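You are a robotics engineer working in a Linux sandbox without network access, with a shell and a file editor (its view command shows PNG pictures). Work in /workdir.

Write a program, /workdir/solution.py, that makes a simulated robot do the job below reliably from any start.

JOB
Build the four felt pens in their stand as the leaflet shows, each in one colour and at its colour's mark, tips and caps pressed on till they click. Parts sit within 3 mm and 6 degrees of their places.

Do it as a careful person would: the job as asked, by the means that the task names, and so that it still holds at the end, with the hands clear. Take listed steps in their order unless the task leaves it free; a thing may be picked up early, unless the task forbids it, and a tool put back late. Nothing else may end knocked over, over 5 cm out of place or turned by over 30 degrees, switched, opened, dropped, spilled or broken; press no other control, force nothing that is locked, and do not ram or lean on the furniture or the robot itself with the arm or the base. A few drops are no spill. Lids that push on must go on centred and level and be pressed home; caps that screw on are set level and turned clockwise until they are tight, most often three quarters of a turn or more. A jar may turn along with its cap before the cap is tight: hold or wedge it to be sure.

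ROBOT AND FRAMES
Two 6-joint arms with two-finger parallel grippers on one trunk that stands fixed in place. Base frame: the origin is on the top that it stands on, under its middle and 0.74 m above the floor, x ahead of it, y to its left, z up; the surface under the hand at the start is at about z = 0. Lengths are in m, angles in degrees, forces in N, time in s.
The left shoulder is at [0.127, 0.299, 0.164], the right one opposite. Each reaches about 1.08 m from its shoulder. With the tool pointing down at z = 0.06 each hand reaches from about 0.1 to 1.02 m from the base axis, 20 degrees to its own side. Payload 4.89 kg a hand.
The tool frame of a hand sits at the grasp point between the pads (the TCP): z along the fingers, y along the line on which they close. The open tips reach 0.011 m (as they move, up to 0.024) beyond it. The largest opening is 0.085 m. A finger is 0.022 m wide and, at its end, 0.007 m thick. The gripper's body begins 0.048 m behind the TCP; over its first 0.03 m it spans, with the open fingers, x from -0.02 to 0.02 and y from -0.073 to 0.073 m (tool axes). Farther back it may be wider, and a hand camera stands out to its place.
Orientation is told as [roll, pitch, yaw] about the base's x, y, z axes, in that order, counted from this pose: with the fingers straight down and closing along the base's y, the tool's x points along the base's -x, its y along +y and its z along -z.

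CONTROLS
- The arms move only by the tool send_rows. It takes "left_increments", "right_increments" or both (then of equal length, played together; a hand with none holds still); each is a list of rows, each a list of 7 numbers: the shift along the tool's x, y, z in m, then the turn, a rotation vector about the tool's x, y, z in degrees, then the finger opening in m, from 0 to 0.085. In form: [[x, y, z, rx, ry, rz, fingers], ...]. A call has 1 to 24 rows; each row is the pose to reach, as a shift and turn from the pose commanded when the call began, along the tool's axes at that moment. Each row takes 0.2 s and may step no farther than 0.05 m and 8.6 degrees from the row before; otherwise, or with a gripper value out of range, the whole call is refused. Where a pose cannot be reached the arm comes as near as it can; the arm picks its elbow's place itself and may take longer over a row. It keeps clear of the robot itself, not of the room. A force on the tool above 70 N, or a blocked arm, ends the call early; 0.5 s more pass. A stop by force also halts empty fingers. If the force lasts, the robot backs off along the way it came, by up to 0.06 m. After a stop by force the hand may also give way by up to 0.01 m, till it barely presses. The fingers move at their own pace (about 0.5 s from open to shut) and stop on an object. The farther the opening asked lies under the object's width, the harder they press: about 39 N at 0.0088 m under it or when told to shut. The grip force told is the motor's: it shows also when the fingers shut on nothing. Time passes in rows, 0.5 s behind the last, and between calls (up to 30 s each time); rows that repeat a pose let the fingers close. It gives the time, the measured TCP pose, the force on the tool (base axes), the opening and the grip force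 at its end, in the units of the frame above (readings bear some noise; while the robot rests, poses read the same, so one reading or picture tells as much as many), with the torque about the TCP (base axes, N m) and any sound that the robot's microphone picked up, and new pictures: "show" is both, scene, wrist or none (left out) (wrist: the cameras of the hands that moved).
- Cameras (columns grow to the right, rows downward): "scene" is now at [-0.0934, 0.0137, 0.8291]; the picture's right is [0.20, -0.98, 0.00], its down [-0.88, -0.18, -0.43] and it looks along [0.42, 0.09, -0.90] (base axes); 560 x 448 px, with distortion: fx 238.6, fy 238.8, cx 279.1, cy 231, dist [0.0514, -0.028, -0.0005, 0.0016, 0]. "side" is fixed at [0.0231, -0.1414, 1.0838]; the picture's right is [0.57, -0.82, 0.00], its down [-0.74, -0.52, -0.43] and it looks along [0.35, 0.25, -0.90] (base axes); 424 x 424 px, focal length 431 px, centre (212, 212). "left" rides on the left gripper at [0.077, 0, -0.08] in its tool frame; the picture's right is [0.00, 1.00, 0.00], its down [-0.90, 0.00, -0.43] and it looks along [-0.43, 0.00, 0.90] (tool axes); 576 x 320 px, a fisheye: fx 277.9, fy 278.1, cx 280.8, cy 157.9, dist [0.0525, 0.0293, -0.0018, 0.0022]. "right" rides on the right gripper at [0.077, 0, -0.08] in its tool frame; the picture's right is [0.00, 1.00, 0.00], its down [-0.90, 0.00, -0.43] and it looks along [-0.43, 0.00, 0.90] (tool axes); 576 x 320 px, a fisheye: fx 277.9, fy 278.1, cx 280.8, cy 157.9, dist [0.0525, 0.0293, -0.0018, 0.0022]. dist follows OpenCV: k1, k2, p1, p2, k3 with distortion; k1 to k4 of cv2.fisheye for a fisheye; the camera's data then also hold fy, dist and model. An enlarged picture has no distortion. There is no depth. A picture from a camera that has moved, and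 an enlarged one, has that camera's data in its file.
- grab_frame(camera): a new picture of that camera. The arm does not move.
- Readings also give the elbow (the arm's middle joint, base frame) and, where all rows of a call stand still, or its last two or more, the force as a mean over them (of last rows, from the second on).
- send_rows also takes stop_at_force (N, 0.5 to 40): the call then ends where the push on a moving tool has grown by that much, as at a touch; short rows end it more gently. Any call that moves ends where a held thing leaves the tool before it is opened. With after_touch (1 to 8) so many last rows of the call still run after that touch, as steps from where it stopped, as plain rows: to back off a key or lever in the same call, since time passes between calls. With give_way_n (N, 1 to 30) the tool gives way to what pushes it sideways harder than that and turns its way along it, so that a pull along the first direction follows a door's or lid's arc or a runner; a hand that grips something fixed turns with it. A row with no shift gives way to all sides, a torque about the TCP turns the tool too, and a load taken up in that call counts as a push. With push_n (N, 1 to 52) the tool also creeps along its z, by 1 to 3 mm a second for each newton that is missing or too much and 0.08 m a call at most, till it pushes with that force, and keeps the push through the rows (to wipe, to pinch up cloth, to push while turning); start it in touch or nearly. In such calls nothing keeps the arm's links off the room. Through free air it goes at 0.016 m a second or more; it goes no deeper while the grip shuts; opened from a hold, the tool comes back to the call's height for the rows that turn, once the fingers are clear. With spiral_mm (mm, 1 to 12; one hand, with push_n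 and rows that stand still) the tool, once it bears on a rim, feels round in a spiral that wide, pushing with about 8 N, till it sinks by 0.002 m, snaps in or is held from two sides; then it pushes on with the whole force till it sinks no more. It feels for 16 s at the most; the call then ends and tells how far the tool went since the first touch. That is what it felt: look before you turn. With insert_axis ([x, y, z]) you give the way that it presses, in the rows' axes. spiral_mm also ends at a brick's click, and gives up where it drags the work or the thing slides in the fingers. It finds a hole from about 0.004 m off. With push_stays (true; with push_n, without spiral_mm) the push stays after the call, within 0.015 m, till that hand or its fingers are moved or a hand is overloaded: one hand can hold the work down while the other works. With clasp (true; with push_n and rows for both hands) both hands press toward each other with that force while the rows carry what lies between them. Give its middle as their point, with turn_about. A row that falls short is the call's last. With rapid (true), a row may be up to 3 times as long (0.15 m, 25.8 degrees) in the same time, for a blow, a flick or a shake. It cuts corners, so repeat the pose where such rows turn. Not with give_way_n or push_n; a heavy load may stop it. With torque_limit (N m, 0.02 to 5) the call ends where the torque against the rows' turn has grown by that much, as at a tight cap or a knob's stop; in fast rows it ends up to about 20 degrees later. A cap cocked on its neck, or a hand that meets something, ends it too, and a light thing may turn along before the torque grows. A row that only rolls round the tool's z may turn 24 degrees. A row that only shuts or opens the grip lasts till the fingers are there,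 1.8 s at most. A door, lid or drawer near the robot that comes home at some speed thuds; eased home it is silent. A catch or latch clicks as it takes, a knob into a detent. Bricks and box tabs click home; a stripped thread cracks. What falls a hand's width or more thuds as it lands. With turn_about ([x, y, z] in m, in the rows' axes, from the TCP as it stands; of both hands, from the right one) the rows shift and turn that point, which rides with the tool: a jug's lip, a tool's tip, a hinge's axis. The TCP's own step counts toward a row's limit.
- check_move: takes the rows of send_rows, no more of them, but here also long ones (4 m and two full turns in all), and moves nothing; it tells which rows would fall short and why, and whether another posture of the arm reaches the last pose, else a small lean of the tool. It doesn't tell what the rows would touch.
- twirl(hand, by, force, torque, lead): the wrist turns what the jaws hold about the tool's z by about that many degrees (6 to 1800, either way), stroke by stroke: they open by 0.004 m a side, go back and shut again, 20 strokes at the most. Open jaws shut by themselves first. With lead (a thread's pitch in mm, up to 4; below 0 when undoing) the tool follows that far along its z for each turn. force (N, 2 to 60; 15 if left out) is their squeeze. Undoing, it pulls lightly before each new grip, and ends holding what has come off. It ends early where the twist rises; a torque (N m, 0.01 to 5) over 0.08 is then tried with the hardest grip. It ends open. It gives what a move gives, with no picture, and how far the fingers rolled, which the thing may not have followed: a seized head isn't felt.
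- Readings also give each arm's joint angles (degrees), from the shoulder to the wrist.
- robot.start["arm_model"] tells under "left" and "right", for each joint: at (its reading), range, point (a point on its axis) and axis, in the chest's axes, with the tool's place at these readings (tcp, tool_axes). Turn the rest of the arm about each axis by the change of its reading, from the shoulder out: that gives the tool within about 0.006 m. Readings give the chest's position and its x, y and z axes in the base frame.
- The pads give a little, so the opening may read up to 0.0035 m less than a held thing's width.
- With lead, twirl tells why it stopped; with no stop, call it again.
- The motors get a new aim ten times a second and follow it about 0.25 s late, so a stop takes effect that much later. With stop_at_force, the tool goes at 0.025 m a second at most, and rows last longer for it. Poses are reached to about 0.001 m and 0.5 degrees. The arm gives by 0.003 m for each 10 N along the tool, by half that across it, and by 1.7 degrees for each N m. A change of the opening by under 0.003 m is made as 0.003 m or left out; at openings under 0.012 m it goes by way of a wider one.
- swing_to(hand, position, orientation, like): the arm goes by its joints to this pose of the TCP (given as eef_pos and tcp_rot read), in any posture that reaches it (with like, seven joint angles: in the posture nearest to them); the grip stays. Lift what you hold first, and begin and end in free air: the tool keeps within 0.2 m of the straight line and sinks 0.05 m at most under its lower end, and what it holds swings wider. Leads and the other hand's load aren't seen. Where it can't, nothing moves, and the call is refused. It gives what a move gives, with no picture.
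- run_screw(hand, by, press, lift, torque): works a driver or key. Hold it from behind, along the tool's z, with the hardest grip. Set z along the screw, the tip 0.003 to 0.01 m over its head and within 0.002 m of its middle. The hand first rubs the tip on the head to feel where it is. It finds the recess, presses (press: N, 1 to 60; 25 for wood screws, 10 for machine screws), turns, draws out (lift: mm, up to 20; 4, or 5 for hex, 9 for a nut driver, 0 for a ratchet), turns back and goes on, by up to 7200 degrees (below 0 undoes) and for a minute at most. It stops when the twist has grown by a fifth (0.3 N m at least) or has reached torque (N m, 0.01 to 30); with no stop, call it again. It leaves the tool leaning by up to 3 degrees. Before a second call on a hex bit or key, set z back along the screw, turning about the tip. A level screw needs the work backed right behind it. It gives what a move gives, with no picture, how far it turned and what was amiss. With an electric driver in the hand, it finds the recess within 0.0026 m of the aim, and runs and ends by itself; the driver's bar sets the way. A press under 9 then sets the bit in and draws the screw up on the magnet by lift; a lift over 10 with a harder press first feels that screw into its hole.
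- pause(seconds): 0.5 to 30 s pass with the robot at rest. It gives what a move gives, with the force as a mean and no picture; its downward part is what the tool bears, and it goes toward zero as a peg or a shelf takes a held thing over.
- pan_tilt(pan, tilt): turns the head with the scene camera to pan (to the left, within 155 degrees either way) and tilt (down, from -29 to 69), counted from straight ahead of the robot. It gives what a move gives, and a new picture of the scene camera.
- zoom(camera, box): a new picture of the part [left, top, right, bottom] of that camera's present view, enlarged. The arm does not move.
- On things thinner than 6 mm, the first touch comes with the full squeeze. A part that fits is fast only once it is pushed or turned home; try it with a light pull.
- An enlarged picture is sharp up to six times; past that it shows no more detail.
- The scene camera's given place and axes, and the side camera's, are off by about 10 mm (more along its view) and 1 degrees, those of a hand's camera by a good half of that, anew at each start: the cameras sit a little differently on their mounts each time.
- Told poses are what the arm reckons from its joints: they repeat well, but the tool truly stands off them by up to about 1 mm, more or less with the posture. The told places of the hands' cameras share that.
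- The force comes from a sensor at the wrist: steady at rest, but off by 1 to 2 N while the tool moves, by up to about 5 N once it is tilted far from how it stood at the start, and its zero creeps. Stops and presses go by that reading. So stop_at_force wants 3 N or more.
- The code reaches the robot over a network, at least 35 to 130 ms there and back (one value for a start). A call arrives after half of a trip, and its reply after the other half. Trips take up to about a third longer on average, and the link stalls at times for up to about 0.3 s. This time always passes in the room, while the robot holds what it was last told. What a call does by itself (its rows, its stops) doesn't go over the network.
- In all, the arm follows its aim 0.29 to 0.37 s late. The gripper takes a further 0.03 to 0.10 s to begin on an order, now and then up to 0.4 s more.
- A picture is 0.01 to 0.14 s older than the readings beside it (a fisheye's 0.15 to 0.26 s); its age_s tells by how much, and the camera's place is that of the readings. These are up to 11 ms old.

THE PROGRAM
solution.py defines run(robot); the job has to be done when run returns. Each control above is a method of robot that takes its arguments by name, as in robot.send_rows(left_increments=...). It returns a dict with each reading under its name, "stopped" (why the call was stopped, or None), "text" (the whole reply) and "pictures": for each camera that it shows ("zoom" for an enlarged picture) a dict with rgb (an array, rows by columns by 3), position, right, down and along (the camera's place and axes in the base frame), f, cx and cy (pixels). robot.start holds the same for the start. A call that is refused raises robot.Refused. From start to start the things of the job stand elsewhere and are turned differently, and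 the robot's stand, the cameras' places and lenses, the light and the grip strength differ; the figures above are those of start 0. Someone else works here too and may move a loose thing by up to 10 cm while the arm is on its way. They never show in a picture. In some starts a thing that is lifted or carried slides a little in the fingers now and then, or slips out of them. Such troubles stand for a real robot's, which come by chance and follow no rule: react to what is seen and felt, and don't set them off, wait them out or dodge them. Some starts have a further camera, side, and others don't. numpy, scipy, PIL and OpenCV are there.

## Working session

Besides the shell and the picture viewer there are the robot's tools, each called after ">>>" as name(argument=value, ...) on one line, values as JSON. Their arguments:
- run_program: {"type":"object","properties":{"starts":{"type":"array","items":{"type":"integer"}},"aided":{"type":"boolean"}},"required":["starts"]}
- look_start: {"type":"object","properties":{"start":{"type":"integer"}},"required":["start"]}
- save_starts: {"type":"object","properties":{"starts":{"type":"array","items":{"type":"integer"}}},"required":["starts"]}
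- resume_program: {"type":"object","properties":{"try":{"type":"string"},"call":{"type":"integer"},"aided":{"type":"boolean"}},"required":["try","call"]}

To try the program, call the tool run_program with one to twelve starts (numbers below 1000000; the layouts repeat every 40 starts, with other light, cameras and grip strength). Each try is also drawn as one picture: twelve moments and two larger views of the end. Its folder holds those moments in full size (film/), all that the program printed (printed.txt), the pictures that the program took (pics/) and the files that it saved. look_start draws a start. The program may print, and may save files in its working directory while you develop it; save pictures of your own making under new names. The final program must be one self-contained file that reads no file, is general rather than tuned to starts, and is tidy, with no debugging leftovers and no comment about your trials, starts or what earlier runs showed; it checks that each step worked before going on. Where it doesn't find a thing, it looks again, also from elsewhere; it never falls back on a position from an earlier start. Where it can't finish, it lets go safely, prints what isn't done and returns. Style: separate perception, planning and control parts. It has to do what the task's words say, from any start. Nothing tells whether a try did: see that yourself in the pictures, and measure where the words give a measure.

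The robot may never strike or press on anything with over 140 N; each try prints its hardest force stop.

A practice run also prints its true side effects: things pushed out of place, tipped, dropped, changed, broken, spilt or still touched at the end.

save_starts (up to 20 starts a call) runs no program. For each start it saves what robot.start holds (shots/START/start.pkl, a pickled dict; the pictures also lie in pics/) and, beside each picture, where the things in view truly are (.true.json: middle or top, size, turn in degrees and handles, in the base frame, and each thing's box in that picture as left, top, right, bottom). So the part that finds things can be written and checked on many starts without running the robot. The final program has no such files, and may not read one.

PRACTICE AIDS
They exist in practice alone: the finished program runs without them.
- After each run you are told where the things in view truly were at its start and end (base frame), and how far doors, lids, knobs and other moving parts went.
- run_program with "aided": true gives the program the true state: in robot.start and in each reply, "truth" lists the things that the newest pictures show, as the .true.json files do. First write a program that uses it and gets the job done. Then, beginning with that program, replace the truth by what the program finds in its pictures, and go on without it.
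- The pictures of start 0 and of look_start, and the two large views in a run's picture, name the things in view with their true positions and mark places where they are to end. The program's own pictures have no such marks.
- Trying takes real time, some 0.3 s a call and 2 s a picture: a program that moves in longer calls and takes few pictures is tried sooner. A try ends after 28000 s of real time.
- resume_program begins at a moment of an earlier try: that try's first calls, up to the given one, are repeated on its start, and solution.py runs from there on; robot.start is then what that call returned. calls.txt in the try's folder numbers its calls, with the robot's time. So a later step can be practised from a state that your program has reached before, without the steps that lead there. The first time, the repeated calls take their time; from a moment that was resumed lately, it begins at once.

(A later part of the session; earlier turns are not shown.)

```bash
cd /workdir && ls && ls src exp runs && cat src/10_geometry.py src/20_kit.py
```

```text
dev.py
exp
mont.py
pics
runs
shots
solution.py
src
start0
exp:
base.py
cal0.json
cal1.py
chk.py
e1.py
e2.py
e3.py
e4.py
e5.py
e6.py
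e7.py
prof.py
t1.py

runs:
002_start0
003_start0
004_start0
005_start0
006_start0
007_start0
008_start0
009_start1
009_start10
009_start11
009_start12
009_start14
009_start15
009_start17
009_start2
009_start4
009_start5
009_start6
009_start7

src:
10_geometry.py
20_kit.py
30_perception.py
"""Builds four felt pens in their stand: all barrels, then ink cores, tips and caps.

The file has five parts: geometry, the model of the kit and the robot, perception, planning
and control; the job at the end ties them together. Lengths are in m, angles in radians.
"""
import itertools
from dataclasses import dataclass, replace
from functools import cached_property, lru_cache

import cv2
import numpy as np
from scipy.optimize import least_squares, linear_sum_assignment
from scipy.spatial.transform import Rotation

# ======================================================================================
# Geometry
# ======================================================================================

MM = 0.001
DEG = np.pi / 180
UP = np.array([0.0, 0.0, 1.0])


def norm(vectors):
    return np.linalg.norm(vectors, axis=-1)


def unit(vectors):
    vectors = np.asarray(vectors, float)
    return vectors / (norm(vectors)[..., None] + 1e-12)


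def heading(angle):
    """The level direction at this angle from x."""
    return np.stack([np.cos(angle), np.sin(angle), np.zeros_like(angle)], axis=-1)


def bearing(vector):
    return np.arctan2(vector[1], vector[0])


def wrap(angle):
    return (angle + np.pi) % (2 * np.pi) - np.pi


def angle_between(a, b):
    return np.arctan2(norm(np.cross(a, b)), np.dot(a, b))


def ramp(values, zero, one):
    return np.clip((values - zero) / (one - zero), 0, 1)


def turn(rotation_vector):
    return cv2.Rodrigues(np.asarray(rotation_vector, float))[0]


def turn_vector(rotation):
    return Rotation.from_matrix(rotation).as_rotvec()


def swing(a, b):
    """The least rotation that takes direction a to direction b."""
    axis = np.cross(a, b)
    if norm(axis) < 1e-9:
        axis = np.cross(a, np.eye(3)[np.argmin(np.abs(a))])
    return turn(unit(axis) * angle_between(a, b))


def pose(rotation, position):
    frame = np.eye(4)
    frame[:3, :3], frame[:3, 3] = rotation, position
    return frame


def inverse(frame):
    return pose(frame[:3, :3].T, -frame[:3, 3] @ frame[:3, :3])


def apply(frame, points):
    return np.asarray(points) @ frame[:3, :3].T + frame[:3, 3]


def local(frame, points):
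    return (np.asarray(points) - frame[:3, 3]) @ frame[:3, :3]


def shifted(frame, shift):
    return pose(frame[:3, :3], frame[:3, 3] + shift)


def turned(frame, rotation, pivot):
    return pose(rotation @ frame[:3, :3], pivot + rotation @ (frame[:3, 3] - pivot))


class Box:
    """A solid between two corners given in a frame."""

    def __init__(self, frame, corner, opposite):
        self.frame = frame
        self.low, self.high = np.minimum(corner, opposite), np.maximum(corner, opposite)
        self.centre = apply(frame, (self.low + self.high) / 2)
        self.extent = norm(self.high - self.low) / 2

    def distance(self, points):
        inner = local(self.frame, points)
        excess = np.maximum(self.low - inner, inner - self.high)
        return norm(np.maximum(excess, 0)) + np.minimum(excess.max(-1), 0)

    def hides(self, eye, points):
        start = local(self.frame, eye)
        way = local(self.frame, points) - start + 1e-12
        crossings = np.array([(self.low - start) / way, (self.high - start) / way])
        enter, leave = crossings.min(0).max(-1), crossings.max(0).min(-1)
        return (enter < leave) & (leave > 0) & (enter < 0.998)

    def skin(self, spacing):
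        """Points that cover the surface."""
        ticks = [np.linspace(a, b, int(np.ceil((b - a) / spacing)) + 1)
                 for a, b in zip(self.low, self.high)]
        grid = np.stack(np.meshgrid(*ticks), -1).reshape(-1, 3)
        return apply(self.frame, grid[((grid == self.low) | (grid == self.high)).any(1)])


class Rod:
    """A solid cylinder between two points."""

    def __init__(self, start, end, radius):
        start, end = np.asarray(start, float), np.asarray(end, float)
        self.centre, self.axis = (start + end) / 2, unit(end - start)
        self.half, self.radius = norm(end - start) / 2, radius
        self.extent = np.hypot(self.half, radius)

    def distance(self, points):
        offsets = points - self.centre
        along = offsets @ self.axis
        beside = norm(offsets - along[..., None] * self.axis) - self.radius
        beyond = np.abs(along) - self.half
        outside = np.hypot(np.maximum(beside, 0), np.maximum(beyond, 0))
        return outside + np.minimum(np.maximum(beside, beyond), 0)

    def hides(self, eye, points):
        nearest = norm(self.centre - eye) + np.linspace(-self.extent, self.extent, 15)
        depths = np.minimum(nearest, norm(points - eye)[:, None] - MM)
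        probes = eye + unit(points - eye)[:, None] * depths[..., None]
        return self.distance(probes).min(1) < -0.3 * MM

    def spine(self, spacing):
        """Points along the axis: balls of the rod's radius about them stand for the rod."""
        reach = max(self.half - self.radius / 2, 0)
        steps = np.linspace(-reach, reach, int(2 * reach / spacing) + 2)
        return self.centre + steps[:, None] * self.axis


# ======================================================================================
# Model of the kit
# ======================================================================================

COLOURS = ("red", "green", "blue", "black")
OUTLINE_STEP = 1.2 * MM


class Shape:
    """A round part, measured in mm from its foot, the end that points down in the pen.

    profile: (height, radius) of its corners; waist: the stretch that fingers can hold;
    bands: white stretches; mouth: (height, radius) of its bore; rack: where its foot and the
    holder's top are when it stands in its holder.
    """

    def __init__(self, name, profile, waist, bands=(), mouth=None, rack=(0, 0)):
        self.name = name
        self.heights, self.radii = np.array([(0, 0), *profile, (profile[-1][0], 0)]).T * MM
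        self.length, self.radius = self.heights[-1], self.radii.max()
        self.waist, self.rack = np.array(waist) * MM, np.array(rack) * MM
        self.bands = np.reshape(bands, (-1, 2)) * MM
        self.mouth = None if mouth is None else np.array(mouth) * MM

    def radius_at(self, heights):
        return np.interp(heights, self.heights[1:-1], self.radii[1:-1], left=0, right=0)

    def outline(self, eye):
        """Points and tangents of the edges seen from an eye, all in the part's own frame."""
        far, toward = np.hypot(eye[0], eye[1]) + 1e-9, bearing(eye)
        rises, swells = np.diff(self.heights), np.diff(self.radii)
        points, tangents = [], []

        def faces(k, angles):
            return (rises[k] * (far * np.cos(angles) - self.radii[k])
                    > swells[k] * (eye[2] - self.heights[k]))

        def add_ring(height, radius, seen):
            angles = np.linspace(-np.pi, np.pi, int(6.3 * radius / OUTLINE_STEP) + 6, False)
            angles = angles[seen(angles)] + toward
            points.append(radius * heading(angles) + height * UP)
            tangents.append(heading(angles + np.pi / 2))

        for k, (rise, swell) in enumerate(zip(rises, swells)):
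            height, radius = self.heights[k], self.radii[k]
            if k > 0:
                add_ring(height, radius, lambda a: faces(k - 1, a) != faces(k, a))
            cosine = (radius + swell * (eye[2] - height) / max(rise, 1e-9)) / far
            if abs(cosine) < 1:
                count = int(np.hypot(rise, swell) / OUTLINE_STEP) + 1
                shares = (np.arange(count)[:, None] + 0.5) / count
                for out in heading(toward + np.arccos(cosine) * np.array([-1, 1])):
                    flank = swell * out + rise * UP
                    points.append(radius * out + height * UP + shares * flank)
                    tangents.append(np.tile(unit(flank), (count, 1)))
        for height in self.bands.ravel():
            radius = self.radius_at(height)
            add_ring(height, radius, lambda a: far * np.cos(a) - radius > 0.2 * norm(eye))
        if self.mouth is not None and (eye[2] > self.mouth[0]) == (self.mouth[0] > 0):
            if abs(eye[2] - self.mouth[0]) > 0.25 * far:
                add_ring(*self.mouth, np.isfinite)
        points, tangents = np.vstack(points), np.vstack(tangents)
        probes = points + np.geomspace(0.5, 80, 14)[:, None, None] * MM * unit(eye - points)
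        covered = (norm(probes[..., :2]) < self.radius_at(probes[..., 2]) - 0.05 * MM).any(0)
        return points[~covered], tangents[~covered]


BARREL_BODY = [(0, 6.5), (2, 8.3), (76, 8.3), (76, 6.8)]
BARREL_NECK = [(87, 6.8), (88, 6.0)]
TIP_HEAD = [(9, 6.7), (22, 6.7), (31, 2.6), (33.5, 2.4), (33.5, 1.6), (36, 1.5), (39, 0.5)]

BARREL = Shape("barrel", BARREL_BODY + BARREL_NECK, (2, 76), [(65.5, 68.5)], (88, 5), (4, 22))
CORE = Shape("ink core", [(0, 3), (2, 4.25), (67, 4.25), (69, 3)], (2, 67), [(28, 41)],
             rack=(4, 22))
TIP = Shape("tip", [(0, 2.8), (1.7, 4.25), (9, 4.25)] + TIP_HEAD, (9, 22), [(31, 33.5)],
            rack=(7, 16))
CAP = Shape("cap", [(0, 9.5), (45, 9.5), (48, 8.8), (50, 7)], (0, 46), mouth=(0, 7.5),
            rack=(16, 16))
TIPPED = Shape("barrel with tip", BARREL_BODY + BARREL_NECK + [(79 + h, r) for h, r in TIP_HEAD],
               (2, 76), [(65.5, 68.5), (110, 112.5)])

STEPS = (BARREL, CORE, TIP, CAP)
SEAT = {BARREL: 0.0, CORE: 8.5 * MM, TIP: 79 * MM, CAP: 76 * MM}  # foot over the pen's foot


@dataclass(frozen=True, eq=False)
class Part:
    """A round part; its frame has the origin at the foot and z along the axis."""

    shape: Shape
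    colour: str
    frame: np.ndarray

    def __str__(self):
        return f"{self.colour} {self.shape.name}"

    @property
    def axis(self):
        return self.frame[:3, 2]

    @property
    def middle(self):
        return self.at(self.shape.length / 2)

    @property
    def top(self):
        return self.at(self.shape.length)

    def at(self, height):
        return self.frame[:3, 3] + height * self.axis

    def outline(self, eye):
        return self.shape.outline(eye)

    @cached_property
    def solids(self):
        """The part as a few cylinders."""
        shape = self.shape
        cuts = [0, shape.length]
        if shape is TIP:
            cuts = [0, *shape.waist, shape.waist[1] + 5 * MM, shape.bands[0, 0], shape.length]
        return [Rod(self.at(a), self.at(b), shape.radius_at(a + 0.2 * (b - a)))
                for a, b in zip(cuts, cuts[1:])]


@dataclass(frozen=True, eq=False)
class Block:
    """A wooden block; its frame has the origin under its middle and x along its length."""

    frame: np.ndarray
    size = np.zeros(3)

    @property
    def middle(self):
        return apply(self.frame, self.size[2] * UP)

    @cached_property
    def solids(self):
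        return [Box(self.frame, self.size * [-0.5, -0.5, 0], self.size * [0.5, 0.5, 1])]

    @classmethod
    def row(cls, pitch, y):
        """Four evenly spaced spots on the top, in the block's own frame."""
        return np.array([[(k - 1.5) * pitch, y, cls.size[2]] for k in range(4)])

    @staticmethod
    def rectangle(middle, size, counts, share):
        """Points and tangents on this share of each side of a rectangle."""
        points, tangents = [], []
        for along, sign in itertools.product((0, 1), (-1, 1)):
            offsets = np.zeros((counts[along], 3))
            offsets[:, along] = np.linspace(-share, share, counts[along]) * size[along] / 2
            offsets[:, 1 - along] = sign * size[1 - along] / 2
            points.append(middle + offsets)
            tangents.append(np.tile(np.eye(3)[along], (counts[along], 1)))
        return np.vstack(points), np.vstack(tangents)

    def outline(self, eye):
        return self.rectangle(self.size[2] * UP, self.size, (40, 24), 0.95)

    @classmethod
    def pattern(cls, x, y):
        """Seen from above: 1 where there is bare wood, -1 where there must be none."""
        outside = np.maximum(np.abs(x) - cls.size[0] / 2, np.abs(y) - cls.size[1] / 2)
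        return np.where(outside < 0, 1.0, -1.0 * (outside < 12 * MM))


class Rack(Block):
    """Holds the barrels and ink cores."""

    size = np.array([228, 124, 22]) * MM


class Board(Block):
    """Has a row of holes for the tips and a row of pegs for the caps."""

    size = np.array([228, 130, 16]) * MM

    @property
    def holes(self):
        return apply(self.frame, self.row(56 * MM, -32.5 * MM))

    @property
    def pegs(self):
        return apply(self.frame, self.row(56 * MM, 32.5 * MM))

    @cached_property
    def solids(self):
        slab = Box(self.frame, self.size * [-0.5, -0.5, 0], self.size * [0.5, 0.5, 1])
        return [slab] + [Rod(peg, peg + 13 * MM * UP, 6.5 * MM) for peg in self.pegs]


class Stand(Block):
    """Has a row of holes, each with a coloured mark on its -y side."""

    size = np.array([212, 76, 30]) * MM
    pitch, hole_y, hole_radius, hole_depth = 52 * MM, 9 * MM, 9 * MM, 26 * MM
    mark_y, mark_size = -23 * MM, np.array([34, 14.4]) * MM

    @property
    def holes(self):
        return apply(self.frame, self.row(self.pitch, self.hole_y))

    @property
    def marks(self):
        return apply(self.frame, self.row(self.pitch, self.mark_y))

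    def outline(self, eye):
        angles = np.linspace(0, 2 * np.pi, 20, endpoint=False)
        edges = [(hole + self.hole_radius * heading(angles), heading(angles + np.pi / 2))
                 for hole in self.row(self.pitch, self.hole_y)]
        edges += [self.rectangle(mark, self.mark_size, (10, 6), 0.55)
                  for mark in self.row(self.pitch, self.mark_y)]
        edges.append(self.rectangle(self.size[2] * UP, self.size, (24, 10), 0.95))
        return tuple(np.vstack(half) for half in zip(*edges))

    @classmethod
    def pattern(cls, x, y):
        beside = np.abs(np.abs(np.abs(x) - cls.pitch) - cls.pitch / 2)
        mark = (beside < cls.mark_size[0] / 2) & (np.abs(y - cls.mark_y) < cls.mark_size[1] / 2)
        hole = np.hypot(beside, y - cls.hole_y) < cls.hole_radius
        return np.where(mark | hole, -3.0, super().pattern(x, y))


@dataclass(frozen=True, eq=False)
class Leaflet:
    """The propped-up sheet; its frame has the origin mid its lower edge and x to its back."""

    frame: np.ndarray
    width, slant, lean = 0.42, 0.33, 36 * DEG

    @cached_property
    def solids(self):
        sheet = self.frame @ pose(turn([0, self.lean, 0]), np.zeros(3))
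        return [Box(sheet, [-0.005, -self.width / 2 - 0.02, 0],
                    [0.2, self.width / 2 + 0.02, self.slant])]

    @classmethod
    def pattern(cls, x, y):
        """Seen from above: 1 on the white lower margin, -1 on the table around it."""
        outside = np.maximum(-x, np.abs(y) - cls.width / 2)
        return np.where(outside < 0, 1.0, -1.0 * (outside < 14 * MM)) * (x < 14 * MM)
```

```bash
cd /workdir && cat src/30_perception.py
```

```text
# ======================================================================================
# Perception
# ======================================================================================

TABLE_AREA = np.array([[-0.1, -0.75], [0.72, 0.85]])  # corners of the area that is mapped
MAP_CELL = 2 * MM


class HandCamera:
    """A wrist camera: its fisheye lens, and how it really sits on its mount."""

    def __init__(self, picture):
        self.focal = np.array([picture["f"], picture.get("fy", picture["f"])])
        self.centre = np.array([picture["cx"], picture["cy"]])
        self.distortion = np.array(picture.get("dist", np.zeros(4)))[:4]
        self.size = np.array(picture["rgb"].shape[1::-1])
        self.correction = np.eye(4)
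        self.balance = np.ones(3, np.float32)

    def box_around(self, points):
        """The box to enlarge so as to show these points, given in the camera's axes."""
        off_axis = np.arctan2(norm(points[:, :2]), points[:, 2])[:, None]
        bent = off_axis * (1 + off_axis ** [2, 4, 6, 8] @ self.distortion[:, None])
        pixels = self.centre + self.focal * bent * unit(points[:, :2])
        middle = np.clip((pixels.min(0) + pixels.max(0)) / 2, 20, self.size - 20)
        half = np.clip(np.ptp(pixels, axis=0).max() / 2, 45, 150)
        half = np.minimum(half, np.minimum(middle, self.size - middle))
        return [int(round(value)) for value in (*(middle - half), *(middle + half))]

    def set_balance(self, views):
        """Takes the colour cast from pictures that show mostly the grey table."""
        pixels = np.vstack([view.raw[::6, ::6].reshape(-1, 3) for view in views]) + 1.0
        dull = pixels[np.ptp(pixels, axis=1) < 0.3 * pixels.max(1)]
        if len(dull) > 0.1 * len(pixels):
            cast = np.median(dull / dull.mean(1, keepdims=True), axis=0)
            self.balance = (1 / cast).astype(np.float32)


class View:
    """An enlarged picture of a hand camera; `fingers` are the solids that block its sight."""

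    def __init__(self, picture, camera, fingers=()):
        self.picture, self.camera, self.fingers = picture, camera, list(fingers)
        self.raw = np.asarray(picture["rgb"], np.float32)
        self.rgb = cv2.GaussianBlur(self.raw * camera.balance, (0, 0), 0.7)
        axes = np.array([picture["right"], picture["down"], picture["along"]]).T
        self.told = pose(Rotation.from_matrix(axes).as_matrix(), picture["position"])
        self.frame = self.told @ camera.correction
        self.eye = self.frame[:3, 3]
        self.focal, self.centre = picture["f"], np.array([picture["cx"], picture["cy"]]) - 0.5
        self.size = np.array(self.raw.shape[1::-1])

    def renewed(self):
        """The same picture under the camera's present calibration."""
        return View(self.picture, self.camera, self.fingers)

    def project(self, points, frame=None):
        inner = local(self.frame if frame is None else frame, points)
        return self.centre + self.focal * inner[..., :2] / np.maximum(inner[..., 2:], MM)

    def rays(self, pixels):
        inner = np.c_[(pixels - self.centre) / self.focal, np.ones(len(pixels))]
        return inner @ self.frame[:3, :3].T

    def pixel_size(self, point):
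        return max(local(self.frame, point)[2], 0.02) / self.focal

    def frames(self, points, border=3):
        pixels = self.project(points)
        return ((pixels >= border) & (pixels < self.size - 1 - border)).all(-1)

    def sees(self, points, screens=()):
        seen = self.frames(points)
        for solid in (*self.fingers, *screens):
            seen &= ~solid.hides(self.eye, points)
        return seen

    def sample(self, image, points):
        """The image's values where a two-dimensional array of points appears."""
        pixels = self.project(points).astype(np.float32)
        return cv2.remap(image, pixels, None, cv2.INTER_LINEAR, borderMode=cv2.BORDER_REPLICATE)

    @cached_property
    def likeness(self):
        """For each material, how much each pixel looks like it, from 0 to 1."""
        hue, saturation, value = cv2.split(cv2.cvtColor(self.rgb, cv2.COLOR_RGB2HSV))

        def tinted(middle, spread, dullest):
            off = np.abs((hue - middle + 180) % 360 - 180)
            return (ramp(off, spread + 6, spread) * ramp(saturation, dullest, dullest + 0.15)
                    * ramp(value, 15, 30))

        maps = {"red": tinted(355, 14, 0.3), "green": tinted(130, 45, 0.18),
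                "blue": tinted(226, 18, 0.28)}
        window = int(self.focal * 0.035 / max(self.eye[2], 0.1)) | 1
        ground = cv2.morphologyEx(cv2.blur(value, (5, 5)), cv2.MORPH_CLOSE,
                                  np.ones((window, window), np.uint8))
        maps["black"] = ramp(value / (ground + 1), 0.8, 0.6) * ramp(sum(maps.values()), 1, 0)
        yellow = self.rgb[..., :2].mean(2) - self.rgb[..., 2]
        maps["wood"] = ramp(yellow, 18, 40) * tinted(44, 24, 0.05)
        maps["paper"] = self.rgb.min(2) / 255
        return maps


def find_edges(view, points, tangents, reach):
    """Looks across an outline for the picture's edges.

    Returns for each point the direction across, how far that way the edge lies and whether
    there is one.
    """
    across = unit(np.cross(points - view.eye, tangents))
    step = max(view.pixel_size(points.mean(0)) / 2, reach / 30)
    count = int(reach / step) + 4
    offsets = np.arange(-count, count + 1) * step
    lines = points[:, None] + offsets[:, None] * across[:, None]
    colours = sum(view.sample(view.rgb, lines + k * step * tangents[:, None]) for k in (-3, 0, 3))
    shades = np.sqrt(colours / 3 + 10)
    contrast, offsets = norm(shades[:, 4:] - shades[:, :-4]), offsets[3:-3]
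    before, here, after = contrast[:, :-2], contrast[:, 1:-1], contrast[:, 2:]
    peaks = (here >= before) & (here > after) & (here > 0.3)
    best = np.argmax(peaks * np.sqrt(here) * np.exp(-0.7 * (offsets / reach) ** 2), axis=1)
    pick = np.arange(len(points)), best
    slope = norm(colours[:, 4:] - colours[:, :-4])
    before, here, after = slope[:, :-2][pick], slope[:, 1:-1][pick], slope[:, 2:][pick]
    between = np.clip(0.5 * (after - before) / np.maximum(2 * here - before - after, 1e-3), -1, 1)
    return across, offsets[best] + between * step, peaks[pick]


def measure_outline(thing, views, reach, screens):
    """Rows of (point, direction across, miss, found, pixel size) over all views."""
    rows = [np.zeros((0, 9))]
    for view in views:
        points, tangents = thing.outline(local(thing.frame, view.eye))
        points, tangents = apply(thing.frame, points), tangents @ thing.frame[:3, :3].T
        seen = view.sees(points, screens)
        if seen.sum() >= 10:
            points, pixel = points[seen], view.pixel_size(points[seen].mean(0))
            edges = find_edges(view, points, tangents[seen], max(reach, 2 * pixel))
            rows.append(np.column_stack([points, *edges, np.full(len(points), pixel)]))
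    return np.vstack(rows)


def fit_outline(thing, views, slack, reach=2 * MM, screens=(), about=None):
    """Moves a thing till its outline lies on the edges in the views.

    slack tells how far it may be off: three shifts in mm and three turns in degrees, along
    the axes of the frame `about` (else the base's axes at the thing's middle). Returns the
    moved thing and the share of its visible outline that the pictures bear out.
    """
    about = pose(np.eye(3), thing.middle) if about is None else about
    axes, pivot, start = about[:3, :3], about[:3, 3], thing.frame
    stiffness = np.diag((np.array(slack) * np.repeat([MM, DEG], 3)) ** -2.0)
    change = np.zeros(6)
    for span in (reach, *np.geomspace(reach, 0.5 * MM, 4), 0.5 * MM):
        rows = measure_outline(thing, views, span, screens)
        if len(rows) < 20:
            return thing, 0.0
        points, across, (miss, found, pixel) = rows[:, :3], rows[:, 3:6], rows[:, 6:].T
        levers = points - pivot - axes @ change[:3]
        slopes = np.c_[across @ axes, np.cross(levers, across) @ axes]
        step = np.zeros(6)
        for share in (1, 0.5, 0.3, 0.2, 0.2):
            left = (miss - slopes @ step) / np.maximum(share * span, 0.6 * pixel)
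            weighted = slopes.T * found / (1 + left ** 2) ** 2 / (1.5 * pixel) ** 2
            step = np.linalg.solve(weighted @ slopes + stiffness,
                                   weighted @ miss - stiffness @ change)
        change += step
        moved = shifted(turned(start, turn(axes @ change[3:]), pivot), axes @ change[:3])
        thing = replace(thing, frame=moved)
    close = np.abs(miss - slopes @ step) < np.maximum(0.25 * MM, 0.9 * pixel)
    return thing, float(np.mean(found * close))


def top_map(views, material, height):
    """What the views show of a material on a level plane, on a grid over the table."""
    ticks = [np.arange(low, high, MAP_CELL) for low, high in TABLE_AREA.T]
    x, y = np.meshgrid(*ticks, indexing="ij")
    points = np.stack([x, y, np.full_like(x, height)], -1)
    seen = [view.frames(points) for view in views]
    total = sum(mask * view.sample(view.likeness[material], points)
                for mask, view in zip(seen, views))
    count = sum(seen)
    return (total / np.maximum(count, 1)).astype(np.float32), count > 0, points


def match_pattern(image, pattern, yaws, radius):
    """The best place and yaw of a pattern on a top map, as (frame, contrast)."""
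    ticks = np.arange(-int(radius / MAP_CELL), int(radius / MAP_CELL) + 1) * MAP_CELL
    x, y = np.meshgrid(ticks, ticks, indexing="ij")
    best, frame = -np.inf, None
    for yaw in yaws:
        weights = pattern(x * np.cos(yaw) + y * np.sin(yaw), y * np.cos(yaw) - x * np.sin(yaw))
        plus, minus = np.maximum(weights, 0), np.maximum(-weights, 0)
        kernel = (plus / plus.sum() - minus / minus.sum()).astype(np.float32)
        scores = cv2.filter2D(image, -1, kernel, borderType=cv2.BORDER_REPLICATE)
        cell = np.unravel_index(scores.argmax(), scores.shape)
        if scores[cell] > best:
            place = TABLE_AREA[0] + MAP_CELL * np.array(cell)
            best, frame = scores[cell], pose(turn(yaw * UP), [*place, 0])
    return frame, float(best)


def find_block(kind, views, known=()):
    """Searches the views for a wooden block other than the known ones."""
    wood, _, points = top_map(views, "wood", kind.size[2])
    for block in known:
        wood[block.solids[0].distance(points) < 4 * MM] = 0
    yaws = np.arange(0, 360 if kind is Stand else 180, 4) * DEG
    frame, contrast = match_pattern(wood, kind.pattern, yaws, 0.15)
    if contrast < 0.45:
        return None
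    block, support = fit_outline(kind(frame), views, (8, 8, 4, 0.3, 0.3, 4), 5 * MM)
    return block if support > 0.4 else None


def find_leaflet(views):
    """Finds the sheet by its lower edge; it stands beyond the work, facing the robot."""
    paper, seen, points = top_map(views, "paper", 0.0)
    table = np.median(paper[seen])
    white = ramp(paper, 1.1 * table, 1.3 * table) * (1 - top_map(views, "wood", 0.0)[0])
    white = np.where(seen & (points[..., 0] > 0.33), white, 0).astype(np.float32)
    frame, contrast = match_pattern(white, Leaflet.pattern, np.arange(-40, 41, 2) * DEG, 0.23)
    return Leaflet(frame) if contrast > 0.3 else None


def read_marks(stand, views):
    """The number of the hole at each colour's mark."""
    spots = stand.marks[:, None] + np.linspace(-10, 10, 5)[:, None] * MM * stand.frame[:3, 0]
    votes = [sum((view.sample(view.likeness[colour], spots) * view.frames(spots)).mean(1)
                 for view in views) for colour in COLOURS]
    return dict(zip(COLOURS, linear_sum_assignment(np.array(votes), maximize=True)[1]))


def face_board(board, views, parts):
    """Turns the board end for end if what seemed to be its holes are its pegs."""
    def evidence(option):
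        wood = [np.where(view.frames(option.holes), view.sample(
            view.likeness["wood"] * (1 - view.likeness["black"]), option.holes[None])[0], 0)
            for view in views]
        standing = sum(norm(spots - part.at(0)).min() < 12 * MM for part in parts
                       for shape, spots in ((CAP, option.pegs), (TIP, option.holes))
                       if part.shape is shape and part.axis[2] > 0.9)
        return standing - np.sum(wood)

    return max(board, Board(turned(board.frame, turn(np.pi * UP), board.middle)), key=evidence)


def calibrate(camera, views):
    """Finds how a camera sits on its hand from views of the stand taken from several sides.

    Returns the stand, or None if the views do not agree on one place for it.
    """
    sightings = [(view, find_block(Stand, [view])) for view in views]
    sightings = [(view, stand) for view, stand in sightings if stand]
    if len(sightings) < max(3, len(views) - 1):
        return None
    spots = np.vstack([Stand.row(Stand.pitch, y) for y in (Stand.hole_y, Stand.mark_y)])
    first = sightings[0][1].frame

    def unpack(values):
        return (pose(turn(values[3:6]), values[:3]),
                first @ pose(turn(values[9:]), values[6:9]))

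    def misses(values):
        correction, frame = unpack(values)
        pixels = [view.project(apply(frame, spots), view.told @ correction)
                  - view.project(apply(stand.frame, spots)) for view, stand in sightings]
        level = frame[2, :2] / (0.1 * DEG)
        return np.r_[np.ravel(pixels), values[:3] / 0.02, values[3:6] / (2 * DEG), level]

    solution = least_squares(misses, np.zeros(12), x_scale=MM)
    if np.sqrt(np.mean(solution.fun ** 2)) > 1.2:
        return None
    camera.correction, frame = unpack(solution.x)
    return Stand(frame)


def colour_match(shape, colour, middles, axes, views, floors=-1.0):
    """For many poses of a part: how well its silhouette is filled by its colour and set off.

    What lies below `floors` counts as hidden in a holder.
    """
    heights = np.linspace(0.06, 0.92, 11) * shape.length
    heights = heights[[not any(a - MM < h < b + MM for a, b in shape.bands) for h in heights]]
    radii = shape.radius_at(heights)[:, None]
    spine = middles[:, None] + (heights - shape.length / 2)[:, None] * axes[:, None]
    shown = (spine[..., 2] > np.reshape(floors, (-1, 1))).astype(float)
    total, weight = np.zeros(len(middles)), np.zeros(len(middles))
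    for view in views:
        inside = view.sees(middles) & view.frames(spine[:, [0, -1]]).all(1)
        if not inside.any():
            continue
        image, line, counted = view.likeness[colour], spine[inside], shown[inside]
        sight, axis = unit(middles[inside] - view.eye), axes[inside]
        side = unit(np.cross(sight, axis))
        filled = sum(view.sample(image, line + k * radii * side[:, None]) for k in (-0.6, 0, 0.6))
        spilt = sum(view.sample(image, line + k * (radii + 2.5 * MM) * side[:, None])
                    for k in (-1, 1))
        steep = np.abs((sight * axis).sum(1))[:, None]
        ends = [middles[inside] + k * axis * shape.length / 2
                + k * np.cross(side, sight) * (shape.radius * steep + 2.5 * MM) for k in (-1, 1)]
        beyond = view.sample(image, np.stack(ends, 1)).mean(1)
        area = counted * radii.T
        score = ((filled / 3 * area).sum(1) / area.sum(1)
                 - 0.8 * (spilt / 2 * counted).sum(1) / counted.sum(1) - 0.3 * beyond)
        total[inside] += score
        weight[inside] += 1
    return total / (weight + 0.1)


def resting_poses(shape):
    """The ways a part can rest, as rows of (height of its middle, axis, holder's top)."""
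    level = heading(np.arange(0, 360, 15) * DEG)
    rows = [(top + shape.radius, *axis, -1) for top in (0, 0.016, 0.026) for axis in level]
    rows += [(0.02, *(axis * np.cos(pitch) + UP * np.sin(pitch)), -1)
             for pitch in (-30 * DEG, 30 * DEG) for axis in level]
    rows.append((shape.rack[0] + shape.length / 2, *UP, shape.rack[1]))
    rows += [(shape.length / 2, *(sign * UP), -1) for sign in (1, -1)]
    return np.array(rows)


def blob_pixels(view, shape, colour, screens):
    """Pixels spread over the patches of a colour that are about as thick as the part."""
    pixel = view.pixel_size(view.eye * [1, 1, 0])
    mask = cv2.morphologyEx((view.likeness[colour] > 0.5).astype(np.uint8), cv2.MORPH_CLOSE,
                            np.ones((3, 3), np.uint8))
    depth = cv2.distanceTransform(mask, cv2.DIST_L2, 3) * pixel
    stride = max(int(2.2 * MM / pixel), 1)
    thickest = cv2.dilate(depth, np.ones((4 * stride + 1,) * 2, np.uint8))
    ridge = ((depth > 0.4 * shape.radius) & (depth > thickest - 2.2 * MM)
             & (thickest < 1.5 * shape.radius + 3 * MM))
    pixels = np.argwhere(ridge[::stride, ::stride])[:, ::-1] * stride
    rays = view.rays(pixels)
    return pixels[view.sees(view.eye - rays * (view.eye[2] - shape.radius) / rays[:, 2:], screens)]


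def rough_poses(shape, colour, views, others, count):
    """The best few distinct poses of a part by its colour alone."""
    rests = resting_poses(shape)
    lead = 0.25 * shape.length * (rests[:, 3] > 0.9 if shape is not CORE else 1)
    lead = np.reshape(lead, (-1, 1)) * rests[:, 1:4] * (shape is not TIP)
    found = [np.zeros((0, 7))]
    for view in views:
        rays = view.rays(blob_pixels(view, shape, colour, others))
        for batch in np.array_split(rays, len(rays) // 200 + 1) if len(rays) else ():
            depths = (rests[:, 0] + lead[:, 2] - view.eye[2]) / batch[:, 2:]
            middles = (view.eye + depths[..., None] * batch[:, None] - lead).reshape(-1, 3)
            tried = np.tile(rests, (len(batch), 1))
            scores = colour_match(shape, colour, middles, tried[:, 1:4], views, tried[:, 4])
            found.append(np.c_[scores, middles, tried[:, 1:4]][scores > 0.25])
    found, parts = np.vstack(found), []
    while len(found) and len(parts) < count:
        middle, axis = found[found[:, 0].argmax(), 1:].reshape(2, 3)
        parts.append(Part(shape, colour, pose(swing(UP, axis), middle - axis * shape.length / 2)))
        found = found[(norm(found[:, 1:4] - middle) > 12 * MM) | (found[:, 4:] @ axis < 0.8)]
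    return parts


def refine_part(part, views, holders, slack=(4, 4, 4, 12, 12, 12)):
    """Fits a part to the views; returns it and a measure of trust from 0 to 1."""
    part, support = fit_outline(part, views, slack, 2 * MM, holders)
    floor = part.shape.rack[1] if part.axis[2] > 0.9 else -1.0
    match = colour_match(part.shape, part.colour, part.middle[None], part.axis[None], views, floor)
    return part, float(np.sqrt(support * max(match[0], 0)))


def find_part(shape, colour, views, holders, others):
    """Searches the views for a loose part; returns it (or None) and the trust in it.

    holders are solids that may hide some of it; others are solids that only look like it.
    """
    best = None, 0.0
    for guess in rough_poses(shape, colour, views, others, 8):
        upright = abs(guess.axis[2]) > 0.9
        slack = (4, 4, 2, 2, 2, 1) if upright else (4, 4, 4, 12, 12, 12)
        part, trust = refine_part(guess, views, holders, slack)
        sunk = part.middle[2] < shape.radius - 3 * MM or any(
            solid.distance(part.middle) < shape.radius - 3 * MM for solid in (*holders, *others))
        if trust > best[1] and not sunk:
            best = part, trust
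    return best
```

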